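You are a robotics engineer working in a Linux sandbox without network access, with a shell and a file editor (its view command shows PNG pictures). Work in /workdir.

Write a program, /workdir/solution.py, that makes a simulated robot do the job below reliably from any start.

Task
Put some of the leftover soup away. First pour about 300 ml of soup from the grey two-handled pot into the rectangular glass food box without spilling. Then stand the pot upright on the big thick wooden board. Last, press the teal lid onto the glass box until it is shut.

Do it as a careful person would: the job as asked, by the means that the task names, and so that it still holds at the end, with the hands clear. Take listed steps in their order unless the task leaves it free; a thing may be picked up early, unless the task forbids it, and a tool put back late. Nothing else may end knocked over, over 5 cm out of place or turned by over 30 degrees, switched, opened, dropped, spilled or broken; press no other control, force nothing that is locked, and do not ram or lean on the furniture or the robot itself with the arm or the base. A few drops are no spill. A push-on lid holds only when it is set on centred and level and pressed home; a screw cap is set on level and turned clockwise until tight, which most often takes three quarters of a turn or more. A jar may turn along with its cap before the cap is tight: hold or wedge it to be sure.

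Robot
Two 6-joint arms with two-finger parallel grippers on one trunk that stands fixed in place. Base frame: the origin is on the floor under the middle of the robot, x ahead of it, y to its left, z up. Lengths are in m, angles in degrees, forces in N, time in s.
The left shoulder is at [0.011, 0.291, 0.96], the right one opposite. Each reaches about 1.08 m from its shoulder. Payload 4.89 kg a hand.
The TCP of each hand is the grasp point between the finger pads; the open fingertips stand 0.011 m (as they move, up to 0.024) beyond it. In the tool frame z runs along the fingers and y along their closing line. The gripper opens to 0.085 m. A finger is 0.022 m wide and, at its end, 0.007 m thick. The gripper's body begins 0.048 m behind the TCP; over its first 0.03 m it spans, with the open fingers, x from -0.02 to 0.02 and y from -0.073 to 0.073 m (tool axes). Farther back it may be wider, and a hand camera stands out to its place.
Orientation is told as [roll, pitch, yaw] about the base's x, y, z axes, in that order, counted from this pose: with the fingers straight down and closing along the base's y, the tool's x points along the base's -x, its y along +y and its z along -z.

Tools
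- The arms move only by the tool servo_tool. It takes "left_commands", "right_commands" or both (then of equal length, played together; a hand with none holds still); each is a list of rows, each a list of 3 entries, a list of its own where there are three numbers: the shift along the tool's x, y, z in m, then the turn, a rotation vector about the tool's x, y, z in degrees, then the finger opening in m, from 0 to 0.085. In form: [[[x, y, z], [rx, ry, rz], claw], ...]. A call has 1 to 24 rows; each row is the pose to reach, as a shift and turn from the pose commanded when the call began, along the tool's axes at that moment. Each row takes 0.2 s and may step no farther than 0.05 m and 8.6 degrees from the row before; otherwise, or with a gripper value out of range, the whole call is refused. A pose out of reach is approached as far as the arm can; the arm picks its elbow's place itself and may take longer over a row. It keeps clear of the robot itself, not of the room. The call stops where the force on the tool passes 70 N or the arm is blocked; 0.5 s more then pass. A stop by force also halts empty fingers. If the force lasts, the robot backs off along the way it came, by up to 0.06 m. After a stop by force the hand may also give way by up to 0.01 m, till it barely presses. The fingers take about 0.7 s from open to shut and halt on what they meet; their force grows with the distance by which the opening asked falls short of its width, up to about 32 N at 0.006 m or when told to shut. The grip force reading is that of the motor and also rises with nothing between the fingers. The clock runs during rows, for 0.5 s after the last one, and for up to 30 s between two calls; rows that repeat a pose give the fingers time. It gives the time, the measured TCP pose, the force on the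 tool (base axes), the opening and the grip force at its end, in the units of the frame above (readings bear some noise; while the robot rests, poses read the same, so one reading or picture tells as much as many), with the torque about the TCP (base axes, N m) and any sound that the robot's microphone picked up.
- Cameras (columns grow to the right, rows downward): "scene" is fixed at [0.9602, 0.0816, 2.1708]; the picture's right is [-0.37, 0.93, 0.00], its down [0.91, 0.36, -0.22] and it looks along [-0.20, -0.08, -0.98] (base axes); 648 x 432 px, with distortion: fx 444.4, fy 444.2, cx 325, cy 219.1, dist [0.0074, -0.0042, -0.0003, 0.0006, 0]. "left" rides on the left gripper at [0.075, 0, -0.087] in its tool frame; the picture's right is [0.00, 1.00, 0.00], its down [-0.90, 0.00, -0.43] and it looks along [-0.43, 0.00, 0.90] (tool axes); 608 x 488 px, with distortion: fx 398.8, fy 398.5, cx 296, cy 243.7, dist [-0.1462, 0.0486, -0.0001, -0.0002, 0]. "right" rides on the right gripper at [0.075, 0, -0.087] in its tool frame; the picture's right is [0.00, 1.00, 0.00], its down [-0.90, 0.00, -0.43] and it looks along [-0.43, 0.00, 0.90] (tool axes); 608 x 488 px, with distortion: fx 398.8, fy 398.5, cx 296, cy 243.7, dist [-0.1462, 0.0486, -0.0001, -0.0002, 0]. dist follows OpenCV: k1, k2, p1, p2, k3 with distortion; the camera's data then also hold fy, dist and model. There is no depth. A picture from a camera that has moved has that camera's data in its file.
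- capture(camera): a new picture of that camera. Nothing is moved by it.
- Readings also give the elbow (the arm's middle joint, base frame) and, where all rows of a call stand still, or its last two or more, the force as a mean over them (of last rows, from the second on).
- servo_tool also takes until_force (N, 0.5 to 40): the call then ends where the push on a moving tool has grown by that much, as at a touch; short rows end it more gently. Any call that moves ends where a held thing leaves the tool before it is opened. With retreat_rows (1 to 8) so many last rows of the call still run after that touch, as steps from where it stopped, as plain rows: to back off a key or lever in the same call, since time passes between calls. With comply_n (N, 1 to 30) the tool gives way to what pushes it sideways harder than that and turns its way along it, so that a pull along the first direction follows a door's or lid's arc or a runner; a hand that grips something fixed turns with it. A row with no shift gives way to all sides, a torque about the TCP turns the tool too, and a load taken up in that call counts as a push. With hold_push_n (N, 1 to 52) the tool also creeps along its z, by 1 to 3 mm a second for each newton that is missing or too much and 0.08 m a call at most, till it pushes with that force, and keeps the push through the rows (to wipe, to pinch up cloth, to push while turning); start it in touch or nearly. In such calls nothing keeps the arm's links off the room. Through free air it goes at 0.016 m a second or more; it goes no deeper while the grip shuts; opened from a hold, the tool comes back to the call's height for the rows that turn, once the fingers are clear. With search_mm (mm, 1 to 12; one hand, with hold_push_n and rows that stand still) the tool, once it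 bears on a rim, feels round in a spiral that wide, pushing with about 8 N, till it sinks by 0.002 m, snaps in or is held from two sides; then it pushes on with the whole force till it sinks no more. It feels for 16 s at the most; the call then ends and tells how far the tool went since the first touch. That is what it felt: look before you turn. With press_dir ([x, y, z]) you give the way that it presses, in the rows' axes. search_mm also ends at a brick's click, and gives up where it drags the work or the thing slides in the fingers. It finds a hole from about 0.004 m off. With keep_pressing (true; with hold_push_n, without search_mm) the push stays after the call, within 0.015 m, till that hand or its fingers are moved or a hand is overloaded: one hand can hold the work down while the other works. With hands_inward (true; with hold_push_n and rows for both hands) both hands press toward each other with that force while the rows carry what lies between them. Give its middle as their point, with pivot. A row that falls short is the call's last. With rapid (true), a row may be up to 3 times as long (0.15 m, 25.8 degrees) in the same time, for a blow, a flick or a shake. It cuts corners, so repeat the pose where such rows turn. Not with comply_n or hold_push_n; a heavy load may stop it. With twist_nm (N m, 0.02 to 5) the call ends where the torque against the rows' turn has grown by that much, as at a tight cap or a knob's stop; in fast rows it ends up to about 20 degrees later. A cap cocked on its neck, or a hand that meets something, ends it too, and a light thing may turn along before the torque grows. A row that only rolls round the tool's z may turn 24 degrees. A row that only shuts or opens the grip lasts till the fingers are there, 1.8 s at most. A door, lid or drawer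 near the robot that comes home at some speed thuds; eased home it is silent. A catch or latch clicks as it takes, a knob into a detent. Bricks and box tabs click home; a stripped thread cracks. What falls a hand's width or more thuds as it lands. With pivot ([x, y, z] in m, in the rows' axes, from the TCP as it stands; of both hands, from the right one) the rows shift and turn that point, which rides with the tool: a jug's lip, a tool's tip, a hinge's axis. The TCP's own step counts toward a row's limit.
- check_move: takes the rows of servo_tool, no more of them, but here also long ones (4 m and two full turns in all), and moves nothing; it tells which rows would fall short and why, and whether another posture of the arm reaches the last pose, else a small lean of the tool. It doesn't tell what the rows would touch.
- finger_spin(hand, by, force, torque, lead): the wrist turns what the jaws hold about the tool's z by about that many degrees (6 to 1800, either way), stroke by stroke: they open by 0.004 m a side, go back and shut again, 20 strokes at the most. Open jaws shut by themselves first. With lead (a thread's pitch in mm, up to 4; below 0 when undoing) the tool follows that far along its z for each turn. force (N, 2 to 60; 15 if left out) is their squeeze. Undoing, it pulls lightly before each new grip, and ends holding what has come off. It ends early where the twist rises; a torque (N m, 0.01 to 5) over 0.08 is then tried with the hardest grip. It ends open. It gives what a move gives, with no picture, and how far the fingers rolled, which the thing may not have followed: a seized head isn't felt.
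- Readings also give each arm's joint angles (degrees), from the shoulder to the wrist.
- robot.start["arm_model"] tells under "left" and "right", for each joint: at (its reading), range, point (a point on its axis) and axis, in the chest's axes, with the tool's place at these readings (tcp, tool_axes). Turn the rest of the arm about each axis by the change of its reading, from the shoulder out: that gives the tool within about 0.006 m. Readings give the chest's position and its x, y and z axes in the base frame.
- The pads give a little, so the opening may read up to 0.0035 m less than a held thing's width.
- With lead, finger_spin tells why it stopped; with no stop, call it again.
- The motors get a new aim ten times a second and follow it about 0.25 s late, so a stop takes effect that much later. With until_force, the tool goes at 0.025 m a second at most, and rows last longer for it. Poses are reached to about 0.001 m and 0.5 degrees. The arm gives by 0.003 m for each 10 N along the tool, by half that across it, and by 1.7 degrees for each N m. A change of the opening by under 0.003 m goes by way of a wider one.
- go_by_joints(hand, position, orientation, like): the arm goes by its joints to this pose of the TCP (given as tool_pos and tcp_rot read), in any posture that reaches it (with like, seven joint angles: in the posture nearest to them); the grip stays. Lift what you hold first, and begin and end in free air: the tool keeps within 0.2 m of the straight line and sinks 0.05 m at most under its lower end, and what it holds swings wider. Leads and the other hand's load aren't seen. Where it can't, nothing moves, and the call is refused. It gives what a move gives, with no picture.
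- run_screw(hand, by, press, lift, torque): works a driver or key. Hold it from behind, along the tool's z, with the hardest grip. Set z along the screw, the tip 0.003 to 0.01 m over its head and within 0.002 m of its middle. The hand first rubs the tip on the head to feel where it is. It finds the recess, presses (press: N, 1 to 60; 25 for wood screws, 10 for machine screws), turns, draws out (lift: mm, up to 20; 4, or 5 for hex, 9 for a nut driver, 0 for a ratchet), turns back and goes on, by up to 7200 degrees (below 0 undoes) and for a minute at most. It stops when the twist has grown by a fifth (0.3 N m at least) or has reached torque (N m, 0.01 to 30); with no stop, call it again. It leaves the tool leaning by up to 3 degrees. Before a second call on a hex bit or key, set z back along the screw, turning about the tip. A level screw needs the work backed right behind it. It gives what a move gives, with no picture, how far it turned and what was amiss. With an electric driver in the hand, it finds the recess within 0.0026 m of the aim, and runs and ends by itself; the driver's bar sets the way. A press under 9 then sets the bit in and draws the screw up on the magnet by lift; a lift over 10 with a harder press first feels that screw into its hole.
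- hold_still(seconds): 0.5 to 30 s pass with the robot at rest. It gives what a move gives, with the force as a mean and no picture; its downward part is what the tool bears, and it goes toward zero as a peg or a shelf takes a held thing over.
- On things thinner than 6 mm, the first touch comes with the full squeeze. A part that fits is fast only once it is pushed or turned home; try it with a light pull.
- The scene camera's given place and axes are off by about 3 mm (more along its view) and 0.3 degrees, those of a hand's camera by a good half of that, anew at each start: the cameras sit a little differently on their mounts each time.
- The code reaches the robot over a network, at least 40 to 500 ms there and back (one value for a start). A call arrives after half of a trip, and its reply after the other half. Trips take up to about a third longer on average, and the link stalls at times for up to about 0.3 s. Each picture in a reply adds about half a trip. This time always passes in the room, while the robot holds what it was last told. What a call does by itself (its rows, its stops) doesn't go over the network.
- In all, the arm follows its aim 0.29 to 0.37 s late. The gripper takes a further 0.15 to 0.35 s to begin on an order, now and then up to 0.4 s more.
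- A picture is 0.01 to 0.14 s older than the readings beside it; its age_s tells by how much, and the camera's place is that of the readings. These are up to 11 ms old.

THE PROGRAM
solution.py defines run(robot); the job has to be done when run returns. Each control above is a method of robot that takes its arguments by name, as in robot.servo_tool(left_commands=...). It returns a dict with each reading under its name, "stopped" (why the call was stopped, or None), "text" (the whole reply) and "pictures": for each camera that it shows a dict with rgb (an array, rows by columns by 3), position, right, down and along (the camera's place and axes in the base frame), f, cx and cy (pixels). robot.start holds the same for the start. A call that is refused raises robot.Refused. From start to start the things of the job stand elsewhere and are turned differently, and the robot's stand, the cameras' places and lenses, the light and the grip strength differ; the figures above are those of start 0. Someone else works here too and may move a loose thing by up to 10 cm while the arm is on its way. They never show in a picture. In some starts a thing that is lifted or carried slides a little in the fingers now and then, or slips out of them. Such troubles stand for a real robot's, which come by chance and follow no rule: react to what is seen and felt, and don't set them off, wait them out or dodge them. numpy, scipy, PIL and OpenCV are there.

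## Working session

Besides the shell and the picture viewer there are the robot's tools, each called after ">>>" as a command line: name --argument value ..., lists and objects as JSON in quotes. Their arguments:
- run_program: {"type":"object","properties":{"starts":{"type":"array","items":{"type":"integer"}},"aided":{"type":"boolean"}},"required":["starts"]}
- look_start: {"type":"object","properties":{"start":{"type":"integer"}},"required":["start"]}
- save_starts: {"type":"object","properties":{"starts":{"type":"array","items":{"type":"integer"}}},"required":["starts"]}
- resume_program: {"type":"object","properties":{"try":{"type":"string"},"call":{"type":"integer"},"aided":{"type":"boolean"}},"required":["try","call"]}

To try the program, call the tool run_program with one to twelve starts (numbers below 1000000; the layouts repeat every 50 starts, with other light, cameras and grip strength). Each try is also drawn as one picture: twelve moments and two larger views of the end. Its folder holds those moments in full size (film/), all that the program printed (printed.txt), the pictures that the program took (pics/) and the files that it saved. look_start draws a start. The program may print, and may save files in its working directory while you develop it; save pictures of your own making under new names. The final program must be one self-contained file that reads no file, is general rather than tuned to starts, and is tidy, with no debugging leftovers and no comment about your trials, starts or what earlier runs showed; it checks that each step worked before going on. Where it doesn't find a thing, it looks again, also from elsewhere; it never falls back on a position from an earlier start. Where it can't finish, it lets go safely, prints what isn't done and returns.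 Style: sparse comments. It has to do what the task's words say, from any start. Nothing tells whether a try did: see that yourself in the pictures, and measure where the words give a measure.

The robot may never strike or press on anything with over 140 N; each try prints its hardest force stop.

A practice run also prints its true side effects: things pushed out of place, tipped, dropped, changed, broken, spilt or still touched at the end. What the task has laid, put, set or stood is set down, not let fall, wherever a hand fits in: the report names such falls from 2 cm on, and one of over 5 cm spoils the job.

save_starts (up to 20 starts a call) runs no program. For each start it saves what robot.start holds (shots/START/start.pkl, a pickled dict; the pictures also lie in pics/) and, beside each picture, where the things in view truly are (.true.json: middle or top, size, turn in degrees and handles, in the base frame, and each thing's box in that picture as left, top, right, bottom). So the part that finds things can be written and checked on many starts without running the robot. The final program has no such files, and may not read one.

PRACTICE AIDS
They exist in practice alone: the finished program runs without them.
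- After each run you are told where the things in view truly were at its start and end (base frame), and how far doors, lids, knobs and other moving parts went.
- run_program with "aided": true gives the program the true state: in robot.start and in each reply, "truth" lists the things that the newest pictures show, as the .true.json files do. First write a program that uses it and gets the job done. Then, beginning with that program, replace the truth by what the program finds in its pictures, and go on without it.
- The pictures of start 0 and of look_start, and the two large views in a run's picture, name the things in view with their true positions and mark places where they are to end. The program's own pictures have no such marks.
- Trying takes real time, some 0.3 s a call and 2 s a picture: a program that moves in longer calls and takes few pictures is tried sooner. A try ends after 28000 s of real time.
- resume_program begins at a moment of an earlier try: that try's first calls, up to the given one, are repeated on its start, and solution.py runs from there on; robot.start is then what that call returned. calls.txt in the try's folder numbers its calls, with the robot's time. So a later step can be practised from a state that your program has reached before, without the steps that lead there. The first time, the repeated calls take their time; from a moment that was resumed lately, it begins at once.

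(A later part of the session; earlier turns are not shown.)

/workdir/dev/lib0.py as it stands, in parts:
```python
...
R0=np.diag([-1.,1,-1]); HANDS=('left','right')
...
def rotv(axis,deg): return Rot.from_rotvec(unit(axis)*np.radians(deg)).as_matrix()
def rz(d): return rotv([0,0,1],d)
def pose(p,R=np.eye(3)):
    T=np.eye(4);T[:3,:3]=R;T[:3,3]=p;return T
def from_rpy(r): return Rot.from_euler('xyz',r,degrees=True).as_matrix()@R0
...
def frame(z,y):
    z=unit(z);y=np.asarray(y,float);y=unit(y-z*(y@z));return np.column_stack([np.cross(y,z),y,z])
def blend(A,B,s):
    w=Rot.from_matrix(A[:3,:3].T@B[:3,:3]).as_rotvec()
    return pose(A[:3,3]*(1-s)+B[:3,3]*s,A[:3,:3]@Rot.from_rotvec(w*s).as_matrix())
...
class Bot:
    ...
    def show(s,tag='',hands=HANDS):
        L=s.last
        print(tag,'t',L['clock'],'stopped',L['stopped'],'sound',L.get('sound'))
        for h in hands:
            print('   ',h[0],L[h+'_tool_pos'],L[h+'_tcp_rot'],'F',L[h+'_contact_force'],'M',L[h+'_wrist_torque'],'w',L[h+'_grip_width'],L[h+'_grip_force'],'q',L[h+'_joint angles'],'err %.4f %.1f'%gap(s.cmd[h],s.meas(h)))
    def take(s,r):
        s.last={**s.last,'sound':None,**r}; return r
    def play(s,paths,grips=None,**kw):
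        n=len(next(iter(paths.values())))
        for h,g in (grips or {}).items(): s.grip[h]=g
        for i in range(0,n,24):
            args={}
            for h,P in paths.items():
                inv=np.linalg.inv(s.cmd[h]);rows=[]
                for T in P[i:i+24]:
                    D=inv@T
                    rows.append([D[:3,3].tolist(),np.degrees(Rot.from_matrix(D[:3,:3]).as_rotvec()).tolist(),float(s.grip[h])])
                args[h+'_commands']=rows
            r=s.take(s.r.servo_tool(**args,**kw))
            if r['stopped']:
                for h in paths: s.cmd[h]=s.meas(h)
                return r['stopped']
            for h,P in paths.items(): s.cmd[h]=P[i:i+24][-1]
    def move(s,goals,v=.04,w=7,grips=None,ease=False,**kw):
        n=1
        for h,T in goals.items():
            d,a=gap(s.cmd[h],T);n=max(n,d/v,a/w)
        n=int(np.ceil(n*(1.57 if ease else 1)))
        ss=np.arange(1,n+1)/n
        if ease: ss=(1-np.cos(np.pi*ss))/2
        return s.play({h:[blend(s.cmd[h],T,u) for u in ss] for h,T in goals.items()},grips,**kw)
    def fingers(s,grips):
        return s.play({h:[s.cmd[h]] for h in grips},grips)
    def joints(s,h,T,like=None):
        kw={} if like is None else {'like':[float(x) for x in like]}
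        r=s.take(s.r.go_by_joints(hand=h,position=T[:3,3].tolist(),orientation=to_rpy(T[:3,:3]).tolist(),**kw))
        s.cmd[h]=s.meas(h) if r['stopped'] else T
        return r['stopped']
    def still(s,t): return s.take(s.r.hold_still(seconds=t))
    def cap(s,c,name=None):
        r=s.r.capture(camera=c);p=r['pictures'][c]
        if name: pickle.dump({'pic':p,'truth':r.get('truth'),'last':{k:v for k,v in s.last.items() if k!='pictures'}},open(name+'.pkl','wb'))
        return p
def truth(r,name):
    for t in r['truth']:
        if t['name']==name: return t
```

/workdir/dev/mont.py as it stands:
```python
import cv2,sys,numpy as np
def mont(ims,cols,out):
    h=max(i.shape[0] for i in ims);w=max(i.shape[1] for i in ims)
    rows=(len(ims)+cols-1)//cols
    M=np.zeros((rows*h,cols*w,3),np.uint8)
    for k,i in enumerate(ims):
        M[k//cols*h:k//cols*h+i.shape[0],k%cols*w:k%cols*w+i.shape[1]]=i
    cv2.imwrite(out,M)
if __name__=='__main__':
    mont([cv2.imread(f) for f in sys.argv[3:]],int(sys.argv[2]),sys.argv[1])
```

View /workdir/dev/m.png

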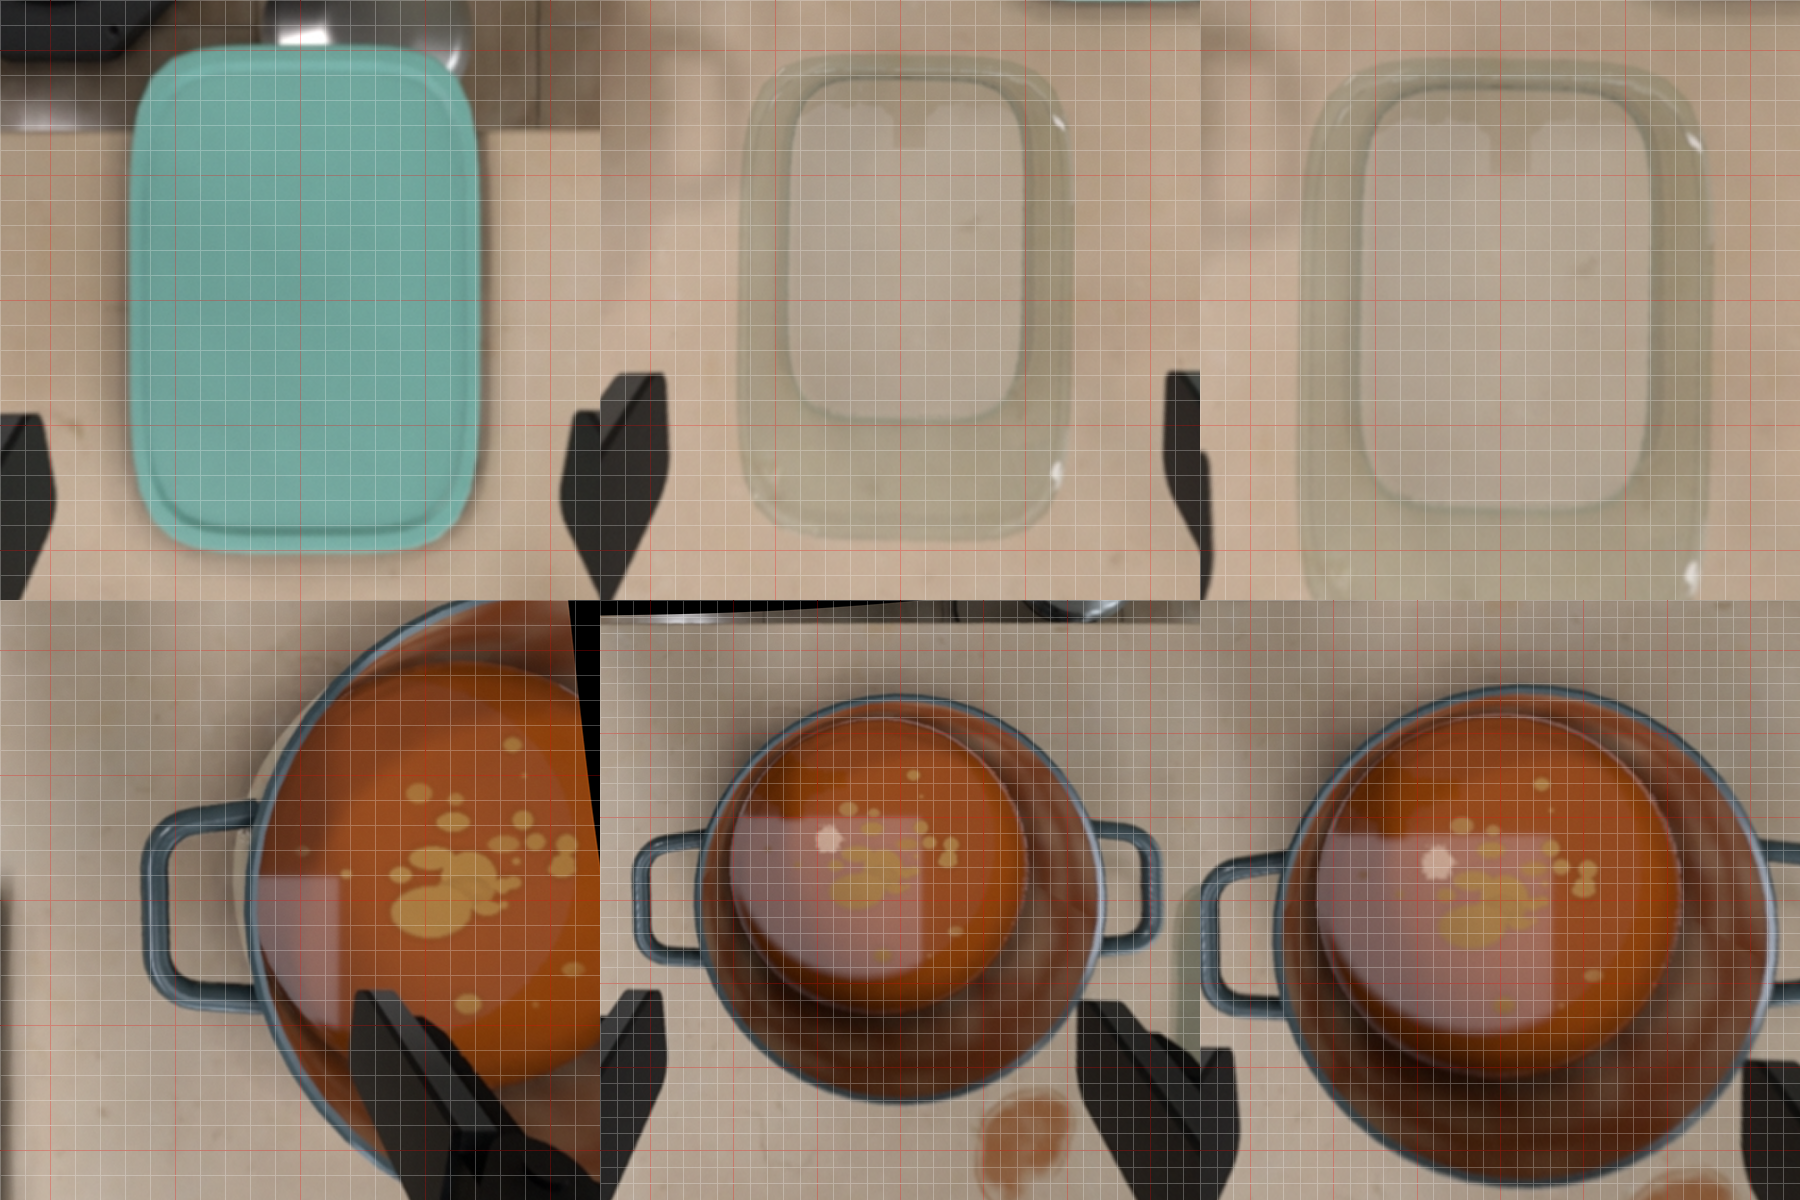

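```bash
cd /workdir; python3 - <<'E'
s=open('dev/lib0.py').read()
s=s.replace("""            if r['stopped']:
                for h in paths""","""            short=[k for k in r if 'reach' in k]
            if short: print('SHORT',short,[r[k] for k in short])
            if r['stopped'] or short:
                for h in paths""").replace("return r['stopped']\n            for h,P","return r['stopped'] or 'short'\n            for h,P")
s=s.replace("'F',L[h+'_contact_force']","'F',L[h+'_contact_force'],'mF',L.get(h+'_mean force')").replace("'sound':None,","'sound':None,'left_mean force':None,'right_mean force':None,")
open('dev/lib0.py','w').write(s)
E
cat > dev/e2.py <<'E'
def run(robot):
    b=Bot(robot)
    pot=truth(robot.start,'enamel pot');box=truth(robot.start,'glass food box')
    P=pose([*pot['centre'][:2],1.008],rz(pot['yaw']%180-90))
    Rg=rotv([0,1,0],-40)@R0
    G={'left':pose([0,.158,0],Rg),'right':pose([0,-.158,0],Rg)}
    def at(P,back=0): return {h:P@G[h]@pose([0,0,-back]) for h in HANDS}
    def carry(A,B,n): return b.play({h:[blend(A,B,(1-np.cos(np.pi*u))/2)@G[h] for u in np.arange(1,n+1)/n] for h in HANDS})
    b.move({h:pose([0,0,.1])@T for h,T in at(P).items()},grips={h:.036 for h in HANDS});b.show('above')
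    b.still(5);b.show('zero')
    b.move(at(P),v=.02);b.show('at')
    b.cap('left');b.cap('right')
    b.fingers({h:0 for h in HANDS});b.show('shut')
    P1=pose([0,0,.1])@P
    carry(P,P1,12);b.show('lift');b.still(5);b.show('w')
    b.cap('left');b.cap('scene')
    lip=np.array([.121,0,.01])
    def tilt(a,z): 
        R=rotv([0,1,0],a); return pose(np.array([box['centre'][0]-.03,box['centre'][1],z])-R@lip,R)
    A=tilt(0,1.11)
    carry(P1,A,24);b.show('over')
    for a,z in [(15,1.09),(30,1.07),(40,1.05),(44,1.05),(47,1.05),(50,1.05),(53,1.05),(56,1.05)]:
        B=tilt(a,z)
        if carry(A,B,10): break
        A=B;b.still(3);b.show('tilt %d'%a);r=robot.capture(camera='scene');print(truth(r,'enamel pot'));b.cap('left')
    carry(A,tilt(0,1.11),24);b.still(5);b.show('back');b.cap('scene')
E
cat dev/lib0.py dev/e2.py > solution.py
```

```text
(no output)
```

>>> run_program --starts '[1]' --aided true

```text
start 1: the program crashed; ended at 36 s after 13 calls; force stops 0; side effects: pot was dropped, not set down; picture: runs/004_start1/film.png
truly, at the start (base frame, m): enamel pot middle [0.738, -0.008, 0.969], turned 91.0 degrees; glass food box middle [0.844, 0.289, 0.95], turned 179.0 degrees; pastry board middle [0.957, -0.446, 0.92], turned 180.0 degrees; box lid middle [0.62, 0.4, 0.925], turned 180.0 degrees
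truly, at the end (base frame, m): enamel pot middle [0.652, 0.26, 0.974], turned 108.0 degrees; glass food box middle [0.877, 0.277, 0.95], turned -178.0 degrees; pastry board middle [0.957, -0.446, 0.92], turned 180.0 degrees; box lid middle [0.602, 0.413, 0.925], turned 180.0 degrees; ladle middle [1.0, 0.6, 0.964], turned 180.0 degrees; spoon middle [1.067, 0.3, 0.929], turned -92.0 degrees
.0115 20.8 q [14.6, 23.2, 0.0, 100.7, 162.7, 100.1, 12.6] err 0.0016 0.6
    r [0.7398, -0.1658, 1.0086] [0.3, -40.0, 0.7] F [-2.0, -1.2, 1.7] mF [-0.72, -0.27, 2.2] M [0.07, 0.03, -0.05] w 0.0114 20.9 q [12.2, 22.8, 0.0, 101.5, 163.8, 97.0, 8.8] err 0.0011 0.3
lift t 19.5 stopped None sound None
    l [0.735, 0.1499, 1.1072] [-0.3, -39.5, 1.3] F [0.9, -1.5, -15.8] mF None M [-0.06, 0.18, 0.06] w 0.0124 20.9 q [14.5, 17.1, 0.0, 92.9, 148.5, 99.7, 12.2] err 0.0008 0.6
    r [0.7419, -0.1658, 1.1081] [0.1, -39.6, 1.1] F [-0.6, 1.2, -16.3] mF None M [-0.04, 0.21, 0.0] w 0.0114 20.6 q [12.2, 16.7, 0.0, 93.5, 149.3, 96.9, 8.6] err 0.0012 0.4
w t 25.5 stopped None sound None
    l [0.7348, 0.1499, 1.1077] [-0.3, -39.5, 1.3] F [0.3, -1.8, -16.0] mF [0.64, -2.09, -15.63] M [-0.05, 0.23, 0.15] w 0.0124 21.1 q [14.5, 17.1, 0.0, 92.9, 148.5, 99.7, 12.2] err 0.0005 0.6
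    r [0.7418, -0.1658, 1.1081] [0.2, -39.6, 1.1] F [-0.5, 0.9, -15.9] mF [-0.5, 2.18, -16.06] M [-0.06, 0.23, 0.01] w 0.0114 21.3 q [12.2, 16.7, 0.0, 93.5, 149.3, 96.9, 8.6] err 0.0011 0.5
over t 32.7 stopped None sound None
    l [0.6931, 0.4477, 1.1004] [-0.1, -39.9, 0.0] F [-0.1, -1.2, -16.1] mF None M [0.03, 0.29, -0.09] w 0.0124 20.7 q [-19.6, 3.0, 0.0, 111.1, 152.3, 77.5, -15.3] err 0.0008 0.1
    r [0.6928, 0.1319, 1.1002] [0.0, -39.9, 0.0] F [1.4, 2.2, -15.3] mF None M [0.14, 0.17, -0.21] w 0.0114 20.6 q [38.6, 35.7, 0.0, 65.2, 134.1, 113.6, 31.4] err 0.0009 0.1
Traceback (most recent call last):
  File "solution.py", line 102, in run
    carry(A,tilt(0,1.11),24);b.still(5);b.show('back');b.cap('scene')
    ~~~~~^^^^^^^^^^^^^^^^^^^
  File "solution.py", line 84, in carry
    def carry(A,B,n): return b.play({h:[blend(A,B,(1-np.cos(np.pi*u))/2)@G[h] for u in np.arange(1,n+1)/n] for h in HANDS})
                             ~~~~~~^^^^^^^^^^^^^^^^^^^^^^^^^^^^^^^^^^^^^^^^^^^^^^^^^^^^^^^^^^^^^^^^^^^^^^^^^^^^^^^^^^^^^^^^
  File "solution.py", line 47, in play
    r=s.take(s.r.servo_tool(**args,**kw))
             ~~~~~~~~~~~~~~^^^^^^^^^^^^^
Refused: row 1 steps farther than a row can; nothing moved
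```

```bash
cd /workdir; head -16 runs/004_start1/printed.txt; cat runs/004_start1/calls.txt
```

```text
above t 3.9 stopped None sound None
    l [0.7348, 0.1496, 1.1093] [-0.2, -39.9, 1.0] F [0.1, 0.8, 0.4] mF None M [0.02, -0.02, -0.04] w 0.0363 0.1 q [14.5, 17.1, 0.0, 92.9, 149.0, 99.7, 12.0] err 0.0014 0.2
    r [0.7405, -0.1652, 1.1072] [-0.1, -40.1, 1.2] F [-0.2, -0.7, -0.7] mF None M [0.03, 0.0, 0.03] w 0.0361 0.1 q [12.3, 16.7, 0.0, 93.9, 150.2, 97.3, 8.5] err 0.0011 0.2
zero t 9.8 stopped None sound None
    l [0.7348, 0.1496, 1.1093] [-0.2, -39.9, 1.0] F [-0.6, -1.1, -0.2] mF [0.01, 0.08, -0.03] M [0.01, -0.07, 0.01] w 0.0363 0.1 q [14.5, 17.1, 0.0, 92.9, 149.0, 99.7, 12.0] err 0.0014 0.2
    r [0.7405, -0.1653, 1.1072] [-0.1, -40.1, 1.2] F [0.2, 0.9, -0.2] mF [-0.08, -0.1, -0.03] M [0.0, 0.0, 0.0] w 0.0361 0.0 q [12.3, 16.7, 0.0, 93.9, 150.2, 97.3, 8.5] err 0.0011 0.2
at t 12.1 stopped None sound None
    l [0.7343, 0.1515, 1.0088] [-0.2, -40.0, 1.0] F [-0.5, 0.3, 1.0] mF None M [-0.02, -0.01, -0.02] w 0.0363 0.1 q [14.3, 23.1, 0.0, 100.9, 163.0, 99.6, 11.9] err 0.0020 0.2
    r [0.7403, -0.1654, 1.0093] [0.0, -40.2, 1.1] F [2.0, 0.4, 4.4] mF None M [0.15, 0.11, -0.13] w 0.0361 0.1 q [12.3, 22.9, 0.0, 101.4, 163.9, 97.2, 8.6] err 0.0015 0.2
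shut t 15.3 stopped None sound None
    l [0.734, 0.1498, 1.009] [-0.3, -39.9, 1.7] F [1.1, -5.0, 0.6] mF [0.68, -3.0, 0.27] M [0.0, 0.11, 0.43] w 0.0115 20.8 q [14.6, 23.2, 0.0, 100.7, 162.7, 100.1, 12.6] err 0.0016 0.6
    r [0.7398, -0.1658, 1.0086] [0.3, -40.0, 0.7] F [-2.0, -1.2, 1.7] mF [-0.72, -0.27, 2.2] M [0.07, 0.03, -0.05] w 0.0114 20.9 q [12.2, 22.8, 0.0, 101.5, 163.8, 97.0, 8.8] err 0.0011 0.3
lift t 19.5 stopped None sound None
    l [0.735, 0.1499, 1.1072] [-0.3, -39.5, 1.3] F [0.9, -1.5, -15.8] mF None M [-0.06, 0.18, 0.06] w 0.0124 20.9 q [14.5, 17.1, 0.0, 92.9, 148.5, 99.7, 12.2] err 0.0008 0.6
    r [0.7419, -0.1658, 1.1081] [0.1, -39.6, 1.1] F [-0.6, 1.2, -16.3] mF None M [-0.04, 0.21, 0.0] w 0.0114 20.6 q [12.2, 16.7, 0.0, 93.5, 149.3, 96.9, 8.6] err 0.0012 0.4
w t 25.5 stopped None sound None
1 3.9 s servo_tool
2 9.8 s hold_still
3 12.1 s servo_tool
4 12.5 s capture
5 13.2 s capture
6 15.3 s servo_tool
7 19.5 s servo_tool
8 25.5 s hold_still
9 25.9 s capture
10 26.6 s capture
11 32.7 s servo_tool
12 35.8 s servo_tool
```

View /workdir/runs/004_start1/film.png

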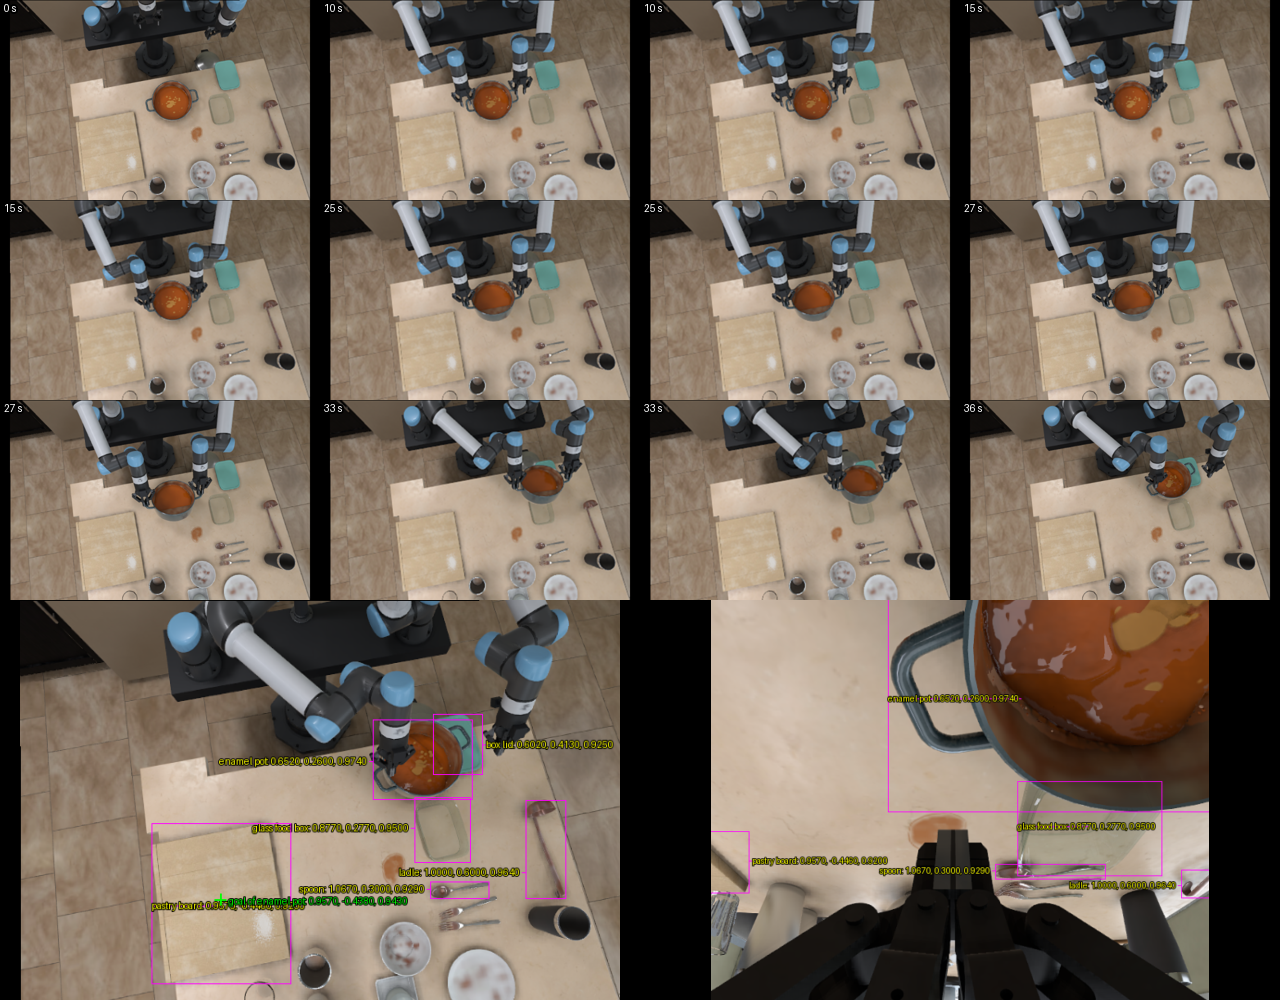

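```bash
cd /workdir; ls runs/004_start1/pics/*.png runs/004_start1/film; python3 dev/mont.py dev/m.png 2 $(ls runs/004_start1/pics/*.png | tail -4)
```

```text
runs/004_start1/pics/000_left.png
runs/004_start1/pics/000_right.png
runs/004_start1/pics/000_scene.png
runs/004_start1/pics/005_left.png
runs/004_start1/pics/006_right.png
runs/004_start1/pics/012_left.png
runs/004_start1/pics/013_scene.png

runs/004_start1/film:
00_0s.png
01_10s.png
02_10s.png
03_15s.png
04_15s.png
05_25s.png
06_25s.png
07_27s.png
08_27s.png
09_33s.png
10_33s.png
11_36s.png
```

View /workdir/dev/m.png

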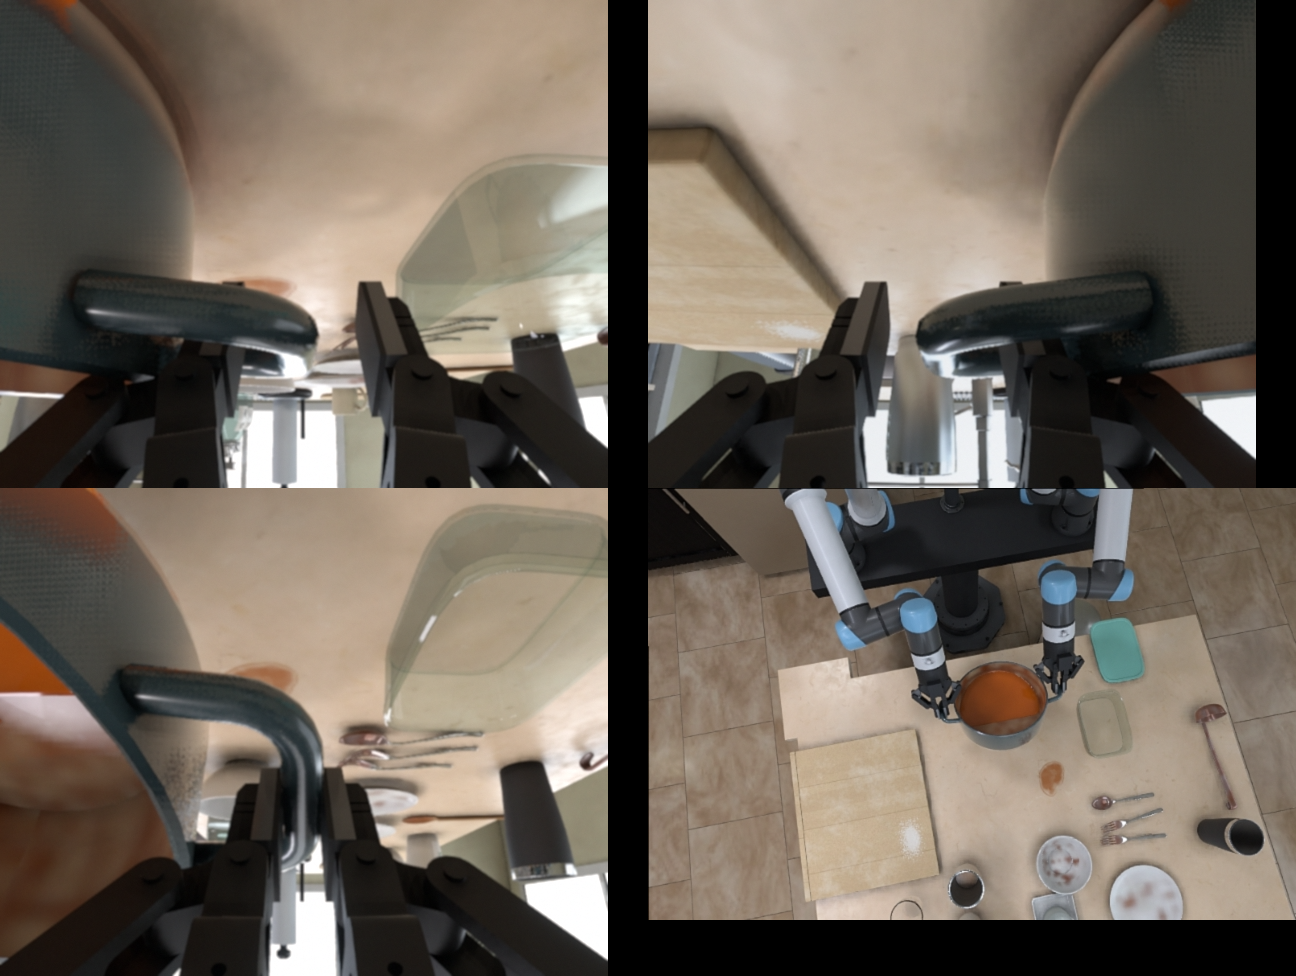

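```bash
cd /workdir; cat >> dev/lib0.py <<'E'
L1,L2,D4,D5,D6=.425,.392,.134,.1,.242
BASE=np.array([.06,-.42,.96]);MIR=np.array([1,-1,1.]);UP=np.array([0,0,1.])
QLO=np.array([-170,-95,2,-66,-170,-175]);QHI=np.array([170,112,164,273,170,175])
def ik(h,T,flip):
    T=np.asarray(T);m=MIR if h=='left' else np.ones(3)
    x,z,p=T[...,:3,0]*m,T[...,:3,2]*m,T[...,:3,3]*m
    W=p-D6*z-BASE
    rho=np.hypot(W[...,0],W[...,1])
    q1=np.arctan2(W[...,1],W[...,0])-np.arcsin(np.clip(D4/rho,-1,1))
    u=np.stack([np.cos(q1),np.sin(q1),0*q1],-1);n=np.cross(UP,u)
    c5=np.clip((z*n).sum(-1),-1+1e-9,1-1e-9);q5=np.arccos(c5)*(-1 if flip else 1)
    a5=np.cross((z-n*c5[...,None])/np.sin(q5)[...,None],n)
    pit=np.arctan2(-a5[...,2],(a5*u).sum(-1))
    W4=W-D5*a5;r=(W4*u).sum(-1);hh=W4[...,2]
    reach=np.hypot(r,hh)
    q3=np.arccos(np.clip((reach**2-L1**2-L2**2)/(2*L1*L2),-1,1))
    q2=np.arctan2(r,hh)-np.arctan2(L2*np.sin(q3),L1+L2*np.cos(q3))
    q4=(q2+q3-pit+np.radians(76))%(2*np.pi)-np.radians(76)
    q6=np.arctan2((x*np.cross(z,-a5)).sum(-1),-(x*a5).sum(-1))
    return np.degrees(np.stack([q1,q2,q3,q4,q5,q6],-1)),reach
def like(q): return [q[0],q[1],0,*q[2:]]
E
python3 - <<'E'
exec(open('dev/lib0.py').read())
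np.set_printoptions(precision=1,suppress=True)
print(ik('left',pose([0.6931, 0.4477, 1.1004],from_rpy([-.1,-39.9,0])),0),[-19.6, 3.0, 0.0, 111.1, 152.3, 77.5, -15.3])
print(ik('right',pose([0.6928, 0.1319, 1.1002],from_rpy([0,-39.9,0])),0),[38.6, 35.7, 0.0, 65.2, 134.1, 113.6, 31.4])
for phi in (20,35,50):
  for cam in (1,-1):
    for h,s in (('left',1),('right',-1)):
        z=np.array([np.sin(np.radians(phi)),-s*np.cos(np.radians(phi)),0])
        G=pose([0,s*.158,0],frame(z,[0,0,cam*s]))
        print(phi,cam,h,G[:3,0])
        for P in (pose([.738,-.008,1.008]),pose([.738,-.008,1.1],rotv([0,1,0],30)),pose([.7,.29,1.12]),pose([.74,.29,1.12],rotv([0,1,0],55))):
            print('    ',*ik(h,P@G,1))
E
```

```text
(array([-19.6,   3.1, 111. , 152.3,  77.5, -15.3]), np.float64(0.46362520072924945)) [-19.6, 3.0, 0.0, 111.1, 152.3, 77.5, -15.3]
(array([ 38.6,  35.8,  65. , 134. , 113.6,  31.4]), np.float64(0.6892990494733955)) [38.6, 35.7, 0.0, 65.2, 134.1, 113.6, 31.4]
20 1 left [ 0.9  0.3 -0. ]
     [ -8.9  35.1  85.6  30.6 -11.1  90. ] 0.600051976284632
     [ -8.7  41.6  58.7 -38.4 -13.2  70.6] 0.7123095891568956
     [-37.3  43.7  85.3 219.1 -17.3 -90. ] 0.6011510249515769
     [-33.3  55.4  48.1 232.  -26.7  -1.3] 0.7462419121846311
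20 1 right [ 0.9 -0.3  0. ]
     [-10.4  35.   85.8  30.7  -9.6  90. ] 0.5991288291331494
     [-10.2  42.6  58.1 -43.3 -12.2  65.1] 0.7143925329465439
     [ 18.2  35.7  66.8  12.5 -38.2  90. ] 0.6822844291740149
     [ 16.3  62.2  10.7 -48.8 -32.1 115.6] 0.813434417564224
20 -1 left [-0.9 -0.3 -0. ]
     [ -8.9  35.1  85.6  30.6 -11.1 -90. ] 0.600051976284632
     [  -8.7   41.6   58.7  -38.4  -13.2 -109.4] 0.7123095891568956
     [-37.3  43.7  85.3 219.1 -17.3  90. ] 0.6011510249515769
     [-33.3  55.4  48.1 232.  -26.7 178.7] 0.7462419121846311
20 -1 right [-0.9  0.3  0. ]
     [-10.4  35.   85.8  30.7  -9.6 -90. ] 0.5991288291331494
     [ -10.2   42.6   58.1  -43.3  -12.2 -114.9] 0.7143925329465439
     [ 18.2  35.7  66.8  12.5 -38.2 -90. ] 0.6822844291740149
     [ 16.3  62.2  10.7 -48.8 -32.1 -64.4] 0.813434417564224
35 1 left [ 0.8  0.6 -0. ]
     [ -6.7  28.9  95.9  34.9 -28.3  90. ] 0.5475663942489952
     [ -6.5  31.1  69.7 -24.8 -29.6  83.5] 0.6706311788961047
     [-38.4  37.2  98.  225.2  -3.4 -90. ] 0.5366769154529601
     [-32.7  51.1  42.8 254.5 -29.9  27.3] 0.7607462200893803
35 1 right [ 0.8 -0.6  0. ]
     [ -8.4  28.7  96.3  35.  -26.6  90. ] 0.5456999812551033
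     [ -8.1  31.2  69.8 -26.4 -28.2  81.4] 0.6704122887988958
     [ 22.6  31.3  74.   15.3 -57.6  90. ] 0.6526789024530352
     [ 19.4  64.8   0.  -64.1 -48.5 111.3] 0.8252484683001894
35 -1 left [-0.8 -0.6 -0. ]
     [ -6.7  28.9  95.9  34.9 -28.3 -90. ] 0.5475663942489952
     [ -6.5  31.1  69.7 -24.8 -29.6 -96.5] 0.6706311788961047
     [-38.4  37.2  98.  225.2  -3.4  90. ] 0.5366769154529601
     [ -32.7   51.1   42.8  254.5  -29.9 -152.7] 0.7607462200893803
35 -1 right [-0.8  0.6  0. ]
     [ -8.4  28.7  96.3  35.  -26.6 -90. ] 0.5456999812551033
     [ -8.1  31.2  69.8 -26.4 -28.2 -98.6] 0.6704122887988958
     [ 22.6  31.3  74.   15.3 -57.6 -90. ] 0.6526789024530352
     [ 19.4  64.8   0.  -64.1 -48.5 -68.7] 0.8252484683001894
50 1 left [ 0.6  0.8 -0. ]
     [ -2.3  24.6 102.9  37.5 -47.7  90. ] 0.5096248611162767
     [ -2.2  24.8  75.1 -21.  -48.1  88.5] 0.6478459766839123
     [-37.8  15.   97.6  22.6 -12.2  90. ] 0.5385286723898156
     [-30.6  44.   43.9 272.6 -39.   48.5] 0.7577602141688835
50 1 right [ 0.6 -0.8  0. ]
     [ -4.2  24.2 103.5  37.7 -45.8  90. ] 0.5062719094688117
     [ -4.   24.5  75.6 -21.7 -46.6  87.3] 0.645674815698334
     [ 28.3  29.8  76.2  16.1 -78.3  90. ] 0.6430317202088339
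     [ 23.6  63.    0.  -70.6 -65.6 111.1] 0.8456255918394874
50 -1 left [-0.6 -0.8 -0. ]
     [ -2.3  24.6 102.9  37.5 -47.7 -90. ] 0.5096248611162767
     [ -2.2  24.8  75.1 -21.  -48.1 -91.5] 0.6478459766839123
     [-37.8  15.   97.6  22.6 -12.2 -90. ] 0.5385286723898156
     [ -30.6   44.    43.9  272.6  -39.  -131.5] 0.7577602141688835
50 -1 right [-0.6  0.8  0. ]
     [ -4.2  24.2 103.5  37.7 -45.8 -90. ] 0.5062719094688117
     [ -4.   24.5  75.6 -21.7 -46.6 -92.7] 0.645674815698334
     [ 28.3  29.8  76.2  16.1 -78.3 -90. ] 0.6430317202088339
     [ 23.6  63.    0.  -70.6 -65.6 -68.9] 0.8456255918394874
```

```bash
cd /workdir; cat > dev/e3.py <<'E'
def run(robot):
    b=Bot(robot)
    pot=truth(robot.start,'enamel pot');box=truth(robot.start,'glass food box')
    P=pose([*pot['centre'][:2],1.008],rz(pot['yaw']%180-90))
    phi=np.radians(45);G={}
    for h,s in (('left',1),('right',-1)):
        G[h]=pose([0,s*.156,0],frame([np.sin(phi),-s*np.cos(phi),0],[0,0,-s]))
    def at(P,back=0): return {h:P@G[h]@pose([0,0,-back]) for h in HANDS}
    def carry(A,B,n): return b.play({h:[blend(A,B,(1-np.cos(np.pi*u))/2)@G[h] for u in np.arange(1,n+1)/n] for h in HANDS})
    def tp(): print(truth(robot.capture(camera='scene'),'enamel pot'))
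    for h,T in at(P,.09).items():
        T=pose([0,0,.2])@T
        b.joints(h,T,like(ik(h,T,1)[0]));b.show('joints',[h])
    b.move(at(P,.09),grips={h:.036 for h in HANDS});b.show('pre')
    b.cap('left','preL');b.cap('right','preR')
    b.move(at(P),v=.02);b.show('at')
    b.fingers({h:0 for h in HANDS});b.show('shut')
    b.cap('left');b.cap('right')
    P1=pose([0,0,.05])@P
    carry(P,P1,10);b.still(3);b.show('lift');tp()
    A=P1
    for a in (15,30,38):
        B=pose([0,0,.07])@P@pose([0,0,0],rotv([0,1,0],a))
        if carry(A,B,10): break
        A=B;b.still(3);b.show('tilt %d'%a);tp()
    b.cap('left')
    carry(A,P1,20);b.still(3);b.show('back');tp()
    carry(P1,pose([0,0,.01])@P,8);b.show('low')
    T0=dict(b.cmd)
    for d in (1,2,3,4,5,6,8):
        b.move({h:pose([0,s*d*.001,0])@T0[h] for h,s in (('left',1),('right',-1))});b.still(1);b.show('pull %d'%d)
E
cat dev/lib0.py dev/e3.py > solution.py
```

```text
(no output)
```

>>> run_program --starts '[1]' --aided true

```text
start 1: the program ran to its end; ended at 83 s after 40 calls; force stops 0; side effects: pot is still touched; picture: runs/005_start1/film.png
truly, at the start (base frame, m): enamel pot middle [0.738, -0.008, 0.969], turned 91.0 degrees; glass food box middle [0.844, 0.289, 0.95], turned 179.0 degrees; pastry board middle [0.957, -0.446, 0.92], turned 180.0 degrees; box lid middle [0.62, 0.4, 0.925], turned 180.0 degrees
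truly, at the end (base frame, m): enamel pot middle [0.738, -0.009, 0.979], turned 92.0 degrees; glass food box middle [0.844, 0.289, 0.95], turned 179.0 degrees; pastry board middle [0.957, -0.446, 0.92], turned 180.0 degrees; box lid middle [0.62, 0.4, 0.925], turned 180.0 degrees; spoon middle [1.067, 0.3, 0.929], turned -92.0 degrees; fork middle [1.127, 0.31, 0.931], turned -83.0 degrees; steel tumbler middle [1.187, -0.185, 1.006], turned 180.0 degrees
83] [-90.0, 0.2, 46.0] F [-0.6, -6.1, -16.0] mF [0.06, -6.3, -15.71] M [0.0, 0.09, 0.05] w 0.0116 20.4 q [-3.5, 24.2, 0.0, 101.5, 35.7, -42.5, -89.9] err 0.0019 0.2
    r [0.7403, -0.1642, 1.0185] [89.9, 0.0, -43.8] F [-0.1, 6.7, -15.5] mF [0.17, 6.28, -15.83] M [0.02, 0.02, -0.04] w 0.0116 20.8 q [-6.0, 25.1, 0.0, 100.0, 35.1, -37.9, -90.1] err 0.0019 0.2
pull 3 t 70.0 stopped None sound None
    l [0.7343, 0.1483, 1.019] [-90.0, 0.1, 45.9] F [-0.3, -8.4, -15.4] mF [0.2, -8.48, -16.01] M [0.02, 0.07, 0.05] w 0.0116 21.0 q [-3.6, 24.1, 0.0, 101.5, 35.6, -42.4, -89.9] err 0.0030 0.1
    r [0.7401, -0.1641, 1.0175] [90.1, 0.1, -43.7] F [0.4, 8.9, -15.1] mF [-0.07, 8.54, -15.74] M [0.12, -0.02, -0.01] w 0.0116 21.2 q [-6.0, 25.2, 0.0, 100.1, 35.5, -37.7, -89.8] err 0.0030 0.3
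pull 4 t 73.2 stopped None sound None
    l [0.7347, 0.1484, 1.0188] [-90.0, 0.1, 45.7] F [0.4, -10.7, -15.7] mF [-0.16, -10.73, -16.0] M [0.0, 0.02, -0.08] w 0.0116 20.6 q [-3.6, 24.3, 0.0, 101.4, 35.7, -42.1, -89.9] err 0.0037 0.3
    r [0.7398, -0.1641, 1.0173] [90.0, 0.1, -43.6] F [0.2, 10.8, -14.8] mF [0.23, 10.67, -15.88] M [0.13, -0.03, -0.02] w 0.0116 21.0 q [-6.0, 25.2, 0.0, 100.1, 35.4, -37.6, -89.9] err 0.0040 0.4
pull 5 t 76.4 stopped None sound None
    l [0.7348, 0.1479, 1.0188] [-90.0, 0.1, 45.7] F [-0.1, -12.3, -15.6] mF [0.18, -12.16, -15.59] M [-0.06, 0.05, -0.03] w 0.0116 20.6 q [-3.6, 24.3, 0.0, 101.3, 35.7, -42.2, -89.9] err 0.0052 0.3
    r [0.7402, -0.1646, 1.0171] [90.0, 0.1, -43.5] F [0.6, 11.8, -16.0] mF [-0.1, 12.03, -15.74] M [0.09, -0.03, 0.01] w 0.0116 21.6 q [-6.1, 25.3, 0.0, 100.0, 35.4, -37.4, -89.9] err 0.0045 0.5
pull 6 t 79.6 stopped None sound None
    l [0.7344, 0.1485, 1.0187] [-90.0, 0.1, 45.7] F [0.8, -13.3, -15.8] mF [0.08, -13.24, -15.77] M [-0.08, 0.03, -0.09] w 0.0116 20.9 q [-3.6, 24.3, 0.0, 101.4, 35.7, -42.0, -89.8] err 0.0056 0.3
    r [0.7401, -0.1641, 1.0171] [90.0, 0.1, -43.4] F [0.1, 13.3, -15.8] mF [0.09, 13.51, -15.75] M [0.08, -0.06, 0.05] w 0.0116 20.6 q [-6.1, 25.3, 0.0, 100.0, 35.4, -37.4, -89.9] err 0.0060 0.6
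pull 8 t 82.8 stopped None sound None
    l [0.7343, 0.1488, 1.0185] [-90.0, 0.2, 45.4] F [0.0, -19.4, -16.3] mF [0.3, -19.55, -15.8] M [-0.07, 0.08, -0.21] w 0.0116 21.1 q [-3.8, 24.3, 0.0, 101.4, 35.8, -41.6, -89.8] err 0.0073 0.6
    r [0.7407, -0.1646, 1.0178] [90.0, 0.0, -43.1] F [0.2, 20.4, -16.1] mF [-0.22, 19.37, -15.63] M [0.06, 0.0, 0.15] w 0.0116 20.6 q [-6.2, 25.4, 0.0, 99.8, 35.3, -36.9, -89.9] err 0.0074 0.9
```

```bash
cd /workdir; head -42 runs/005_start1/printed.txt | sed 's/stopped None sound None//' | cut -c1-250; cat runs/005_start1/calls.txt | head -12;  python3 dev/mont.py dev/m.png 3 $(ls runs/005_start1/pics/*.png | tail -n +4 | grep -v scene) $(ls runs/005_start1/pics/*scene.png | tail -2 | head -1)
```

```text
joints t 3.5 
    l [0.6705, 0.2105, 1.2078] [-90.3, 0.0, 45.9] F [0.1, 0.8, 0.3] mF None M [0.02, -0.02, -0.04] w 0.0854 0.0 q [-12.4, 4.4, 0.0, 97.0, 11.8, -33.5, -89.6] err 0.0002 0.3
joints t 7.0 
    r [0.6787, -0.229, 1.2075] [89.9, 0.0, -43.8] F [0.2, 0.3, -1.8] mF None M [0.02, -0.02, 0.04] w 0.0851 0.1 q [-15.2, 6.3, 0.0, 94.7, 10.8, -28.6, -90.1] err 0.0008 0.2
pre t 9.1 
    l [0.6706, 0.2113, 1.006] [-90.1, -0.2, 46.0] F [0.4, -0.5, 0.2] mF None M [-0.01, 0.03, -0.01] w 0.0364 0.1 q [-12.5, 17.1, 0.0, 114.7, 42.0, -33.5, -90.0] err 0.0022 0.2
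    r [0.6779, -0.2301, 1.0073] [90.1, 0.0, -43.8] F [-0.4, 0.1, 0.1] mF None M [0.01, 0.01, 0.01] w 0.0359 0.0 q [-15.4, 18.4, 0.0, 112.5, 41.2, -28.4, -89.7] err 0.0016 0.2
at t 12.5 
    l [0.7349, 0.1486, 1.0077] [-90.0, -0.2, 46.0] F [0.6, 0.7, -0.6] mF None M [0.0, 0.03, 0.0] w 0.0364 0.0 q [-3.5, 25.2, 0.0, 101.9, 37.1, -42.5, -90.2] err 0.0008 0.2
    r [0.7401, -0.1638, 1.0082] [90.0, 0.1, -43.8] F [0.2, 0.2, -0.3] mF None M [0.01, -0.04, 0.01] w 0.0359 0.0 q [-5.9, 26.1, 0.0, 100.6, 36.6, -37.9, -90.0] err 0.0007 0.2
shut t 14.3 
    l [0.7347, 0.149, 1.0079] [-90.0, -0.2, 46.0] F [0.4, 0.6, 0.7] mF [0.0, 0.09, 0.07] M [-0.02, 0.09, -0.03] w 0.0116 20.9 q [-3.6, 25.2, 0.0, 102.0, 37.1, -42.4, -90.2] err 0.0012 0.2
    r [0.7398, -0.1637, 1.0082] [90.0, 0.0, -43.9] F [-0.9, 0.4, 0.8] mF [-0.36, 0.0, 0.48] M [0.05, -0.08, -0.03] w 0.0116 20.3 q [-5.9, 26.0, 0.0, 100.6, 36.7, -38.0, -89.9] err 0.0010 0.1
lift t 23.5 
    l [0.735, 0.1478, 1.0582] [-89.8, -0.1, 46.1] F [0.4, 1.6, -15.5] mF [0.25, 0.73, -15.9] M [0.06, 0.02, -0.01] w 0.0116 21.2 q [-3.4, 21.3, 0.0, 98.9, 29.9, -42.7, -90.3] err 0.0004 0.2
    r [0.7413, -0.1646, 1.0579] [90.1, 0.0, -43.8] F [0.8, 0.1, -15.3] mF [-0.35, -0.68, -15.64] M [0.06, -0.12, 0.15] w 0.0116 20.6 q [-6.0, 22.3, 0.0, 97.5, 30.0, -37.7, -89.8] err 0.0009 0.2
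{'name': 'enamel pot', 'centre': [0.739, -0.009, 1.019], 'size': [0.336, 0.242, 0.098], 'yaw': 92.0, 'tilt': 0, 'foot_top_z': [0.969, 1.069], 'handles': [[0.743, -0.167, 1.058], [0.734, 0.149, 1.058]]}
tilt 15 t 31.3 
    l [0.7352, 0.1484, 1.0786] [-79.3, 10.4, 46.9] F [-0.1, 0.8, -14.7] mF [-0.11, 0.85, -15.76] M [0.01, 0.05, -0.03] w 0.0116 20.6 q [-3.5, 21.8, 0.0, 88.3, 4.5, -42.5, -91.1] err 0.0007 0.2
    r [0.7405, -0.1641, 1.0782] [79.3, 10.5, -45.3] F [0.8, -1.4, -15.7] mF [0.24, -1.05, -15.82] M [-0.01, -0.14, -0.05] w 0.0116 21.0 q [-5.8, 22.9, 0.0, 86.9, 3.0, -38.8, -92.7] err 0.0003 0.3
{'name': 'enamel pot', 'centre': [0.729, -0.009, 1.041], 'size': [0.336, 0.242, 0.098], 'yaw': 91.0, 'tilt': 15, 'foot_top_z': [0.962, 1.119], 'handles': [[0.742, -0.167, 1.078], [0.734, 0.149, 1.079]]}
tilt 30 t 39.1 
    l [0.7357, 0.148, 1.078] [-67.8, 20.5, 50.2] F [-0.6, 1.2, -15.4] mF [-0.39, 0.82, -15.61] M [-0.06, -0.21, -0.02] w 0.0116 20.5 q [-3.3, 26.1, 0.0, 77.5, -17.5, -43.1, -91.8] err 0.0004 0.2
    r [0.7407, -0.1646, 1.0778] [68.1, 20.8, -48.1] F [-0.5, -1.1, -17.1] mF [0.42, -0.72, -16.11] M [0.0, -0.27, -0.02] w 0.0116 20.7 q [-5.7, 27.6, 0.0, 75.7, -20.1, -39.3, -94.8] err 0.0007 0.3
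{'name': 'enamel pot', 'centre': [0.72, -0.01, 1.044], 'size': [0.336, 0.242, 0.098], 'yaw': 91.0, 'tilt': 29, 'foot_top_z': [0.94, 1.147], 'handles': [[0.743, -0.167, 1.077], [0.735, 0.149, 1.078]]}
tilt 38 t 46.8 
    l [0.7357, 0.1483, 1.0783] [-61.2, 25.5, 52.8] F [-0.5, 0.7, -16.2] mF [0.16, 0.54, -15.61] M [0.07, -0.32, 0.09] w 0.0116 21.4 q [-3.3, 29.1, 0.0, 71.1, -28.9, -43.4, -92.1] err 0.0006 0.3
    r [0.7414, -0.1642, 1.078] [61.3, 25.6, -50.6] F [-0.6, -0.4, -15.7] mF [-0.18, -0.53, -15.96] M [0.01, -0.32, -0.03] w 0.0116 20.5 q [-5.5, 31.0, 0.0, 68.8, -32.5, -40.0, -96.3] err 0.0007 0.3
{'name': 'enamel pot', 'centre': [0.716, -0.01, 1.047], 'size': [0.336, 0.242, 0.098], 'yaw': 92.0, 'tilt': 37, 'foot_top_z': [0.933, 1.16], 'handles': [[0.743, -0.167, 1.077], [0.735, 0.149, 1.078]]}
back t 57.2 
    l [0.735, 0.1479, 1.0584] [-89.6, 0.4, 45.9] F [0.6, 0.9, -16.4] mF [-0.18, 1.06, -15.8] M [-0.01, 0.03, -0.1] w 0.0116 21.1 q [-3.5, 21.3, 0.0, 98.6, 29.3, -42.4, -90.1] err 0.0005 0.6
    r [0.7407, -0.1644, 1.0582] [89.7, 0.3, -43.9] F [-0.1, -1.1, -16.0] mF [0.32, -1.09, -15.58] M [-0.02, 0.05, -0.01] w 0.0116 20.8 q [-6.0, 22.2, 0.0, 97.4, 29.2, -37.9, -90.0] err 0.0005 0.4
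{'name': 'enamel pot', 'centre': [0.739, -0.009, 1.019], 'size': [0.336, 0.242, 0.098], 'yaw': 92.0, 'tilt': 0, 'foot_top_z': [0.97, 1.069], 'handles': [[0.743, -0.167, 1.058], [0.734, 0.149, 1.058]]}
low t 60.5 
    l [0.7348, 0.1481, 1.0187] [-89.9, 0.1, 46.1] F [-0.1, 0.5, -16.4] mF None M [-0.01, -0.01, -0.07] w 0.0116 20.6 q [-3.5, 24.2, 0.0, 101.4, 35.6, -42.6, -90.0] err 0.0009 0.2
    r [0.7402, -0.1642, 1.0181] [90.0, -0.1, -43.9] F [-0.1, -0.1, -16.2] mF None M [0.02, -0.11, 0.07] w 0.0116 21.1 q [-6.0, 25.1, 0.0, 100.2, 35.4, -37.9, -90.0] err 0.0006 0.1
pull 1 t 63.7 
    l [0.7347, 0.148, 1.0187] [-90.0, 0.1, 46.0] F [-0.4, -2.9, -14.3] mF [-0.31, -2.7, -15.52] M [-0.02, 0.02, -0.11] w 0.0116 20.5 q [-3.5, 24.2, 0.0, 101.4, 35.7, -42.6, -89.9] err 0.0013 0.1
    r [0.7399, -0.1643, 1.0188] [89.9, 0.0, -43.9] F [0.2, 2.6, -15.2] mF [0.2, 2.69, -15.92] M [0.01, -0.04, 0.03] w 0.0116 20.6 q [-6.0, 25.0, 0.0, 100.1, 35.1, -38.0, -90.1] err 0.0013 0.1
pull 2 t 66.9 
    l [0.7348, 0.1482, 1.0183] [-90.0, 0.2, 46.0] F [-0.6, -6.1, -16.0] mF [0.06, -6.3, -15.71] M [0.0, 0.09, 0.05] w 0.0116 20.4 q [-3.5, 24.2, 0.0, 101.5, 35.7, -42.5, -89.9] err 0.0019 0.2
    r [0.7403, -0.1642, 1.0185] [89.9, 0.0, -43.8] F [-0.1, 6.7, -15.5] mF [0.17, 6.28, -15.83] M [0.02, 0.02, -0.04] w 0.0116 20.8 q [-6.0, 25.1, 0.0, 100.0, 35.1, -37.9, -90.1] err 0.0019 0.2
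1 3.5 s go_by_joints
2 7.0 s go_by_joints
3 9.1 s servo_tool
4 9.5 s capture
5 10.2 s capture
6 12.5 s servo_tool
7 14.3 s servo_tool
8 14.8 s capture
9 15.4 s capture
10 19.6 s servo_tool
11 23.5 s hold_still
12 23.9 s capture
```

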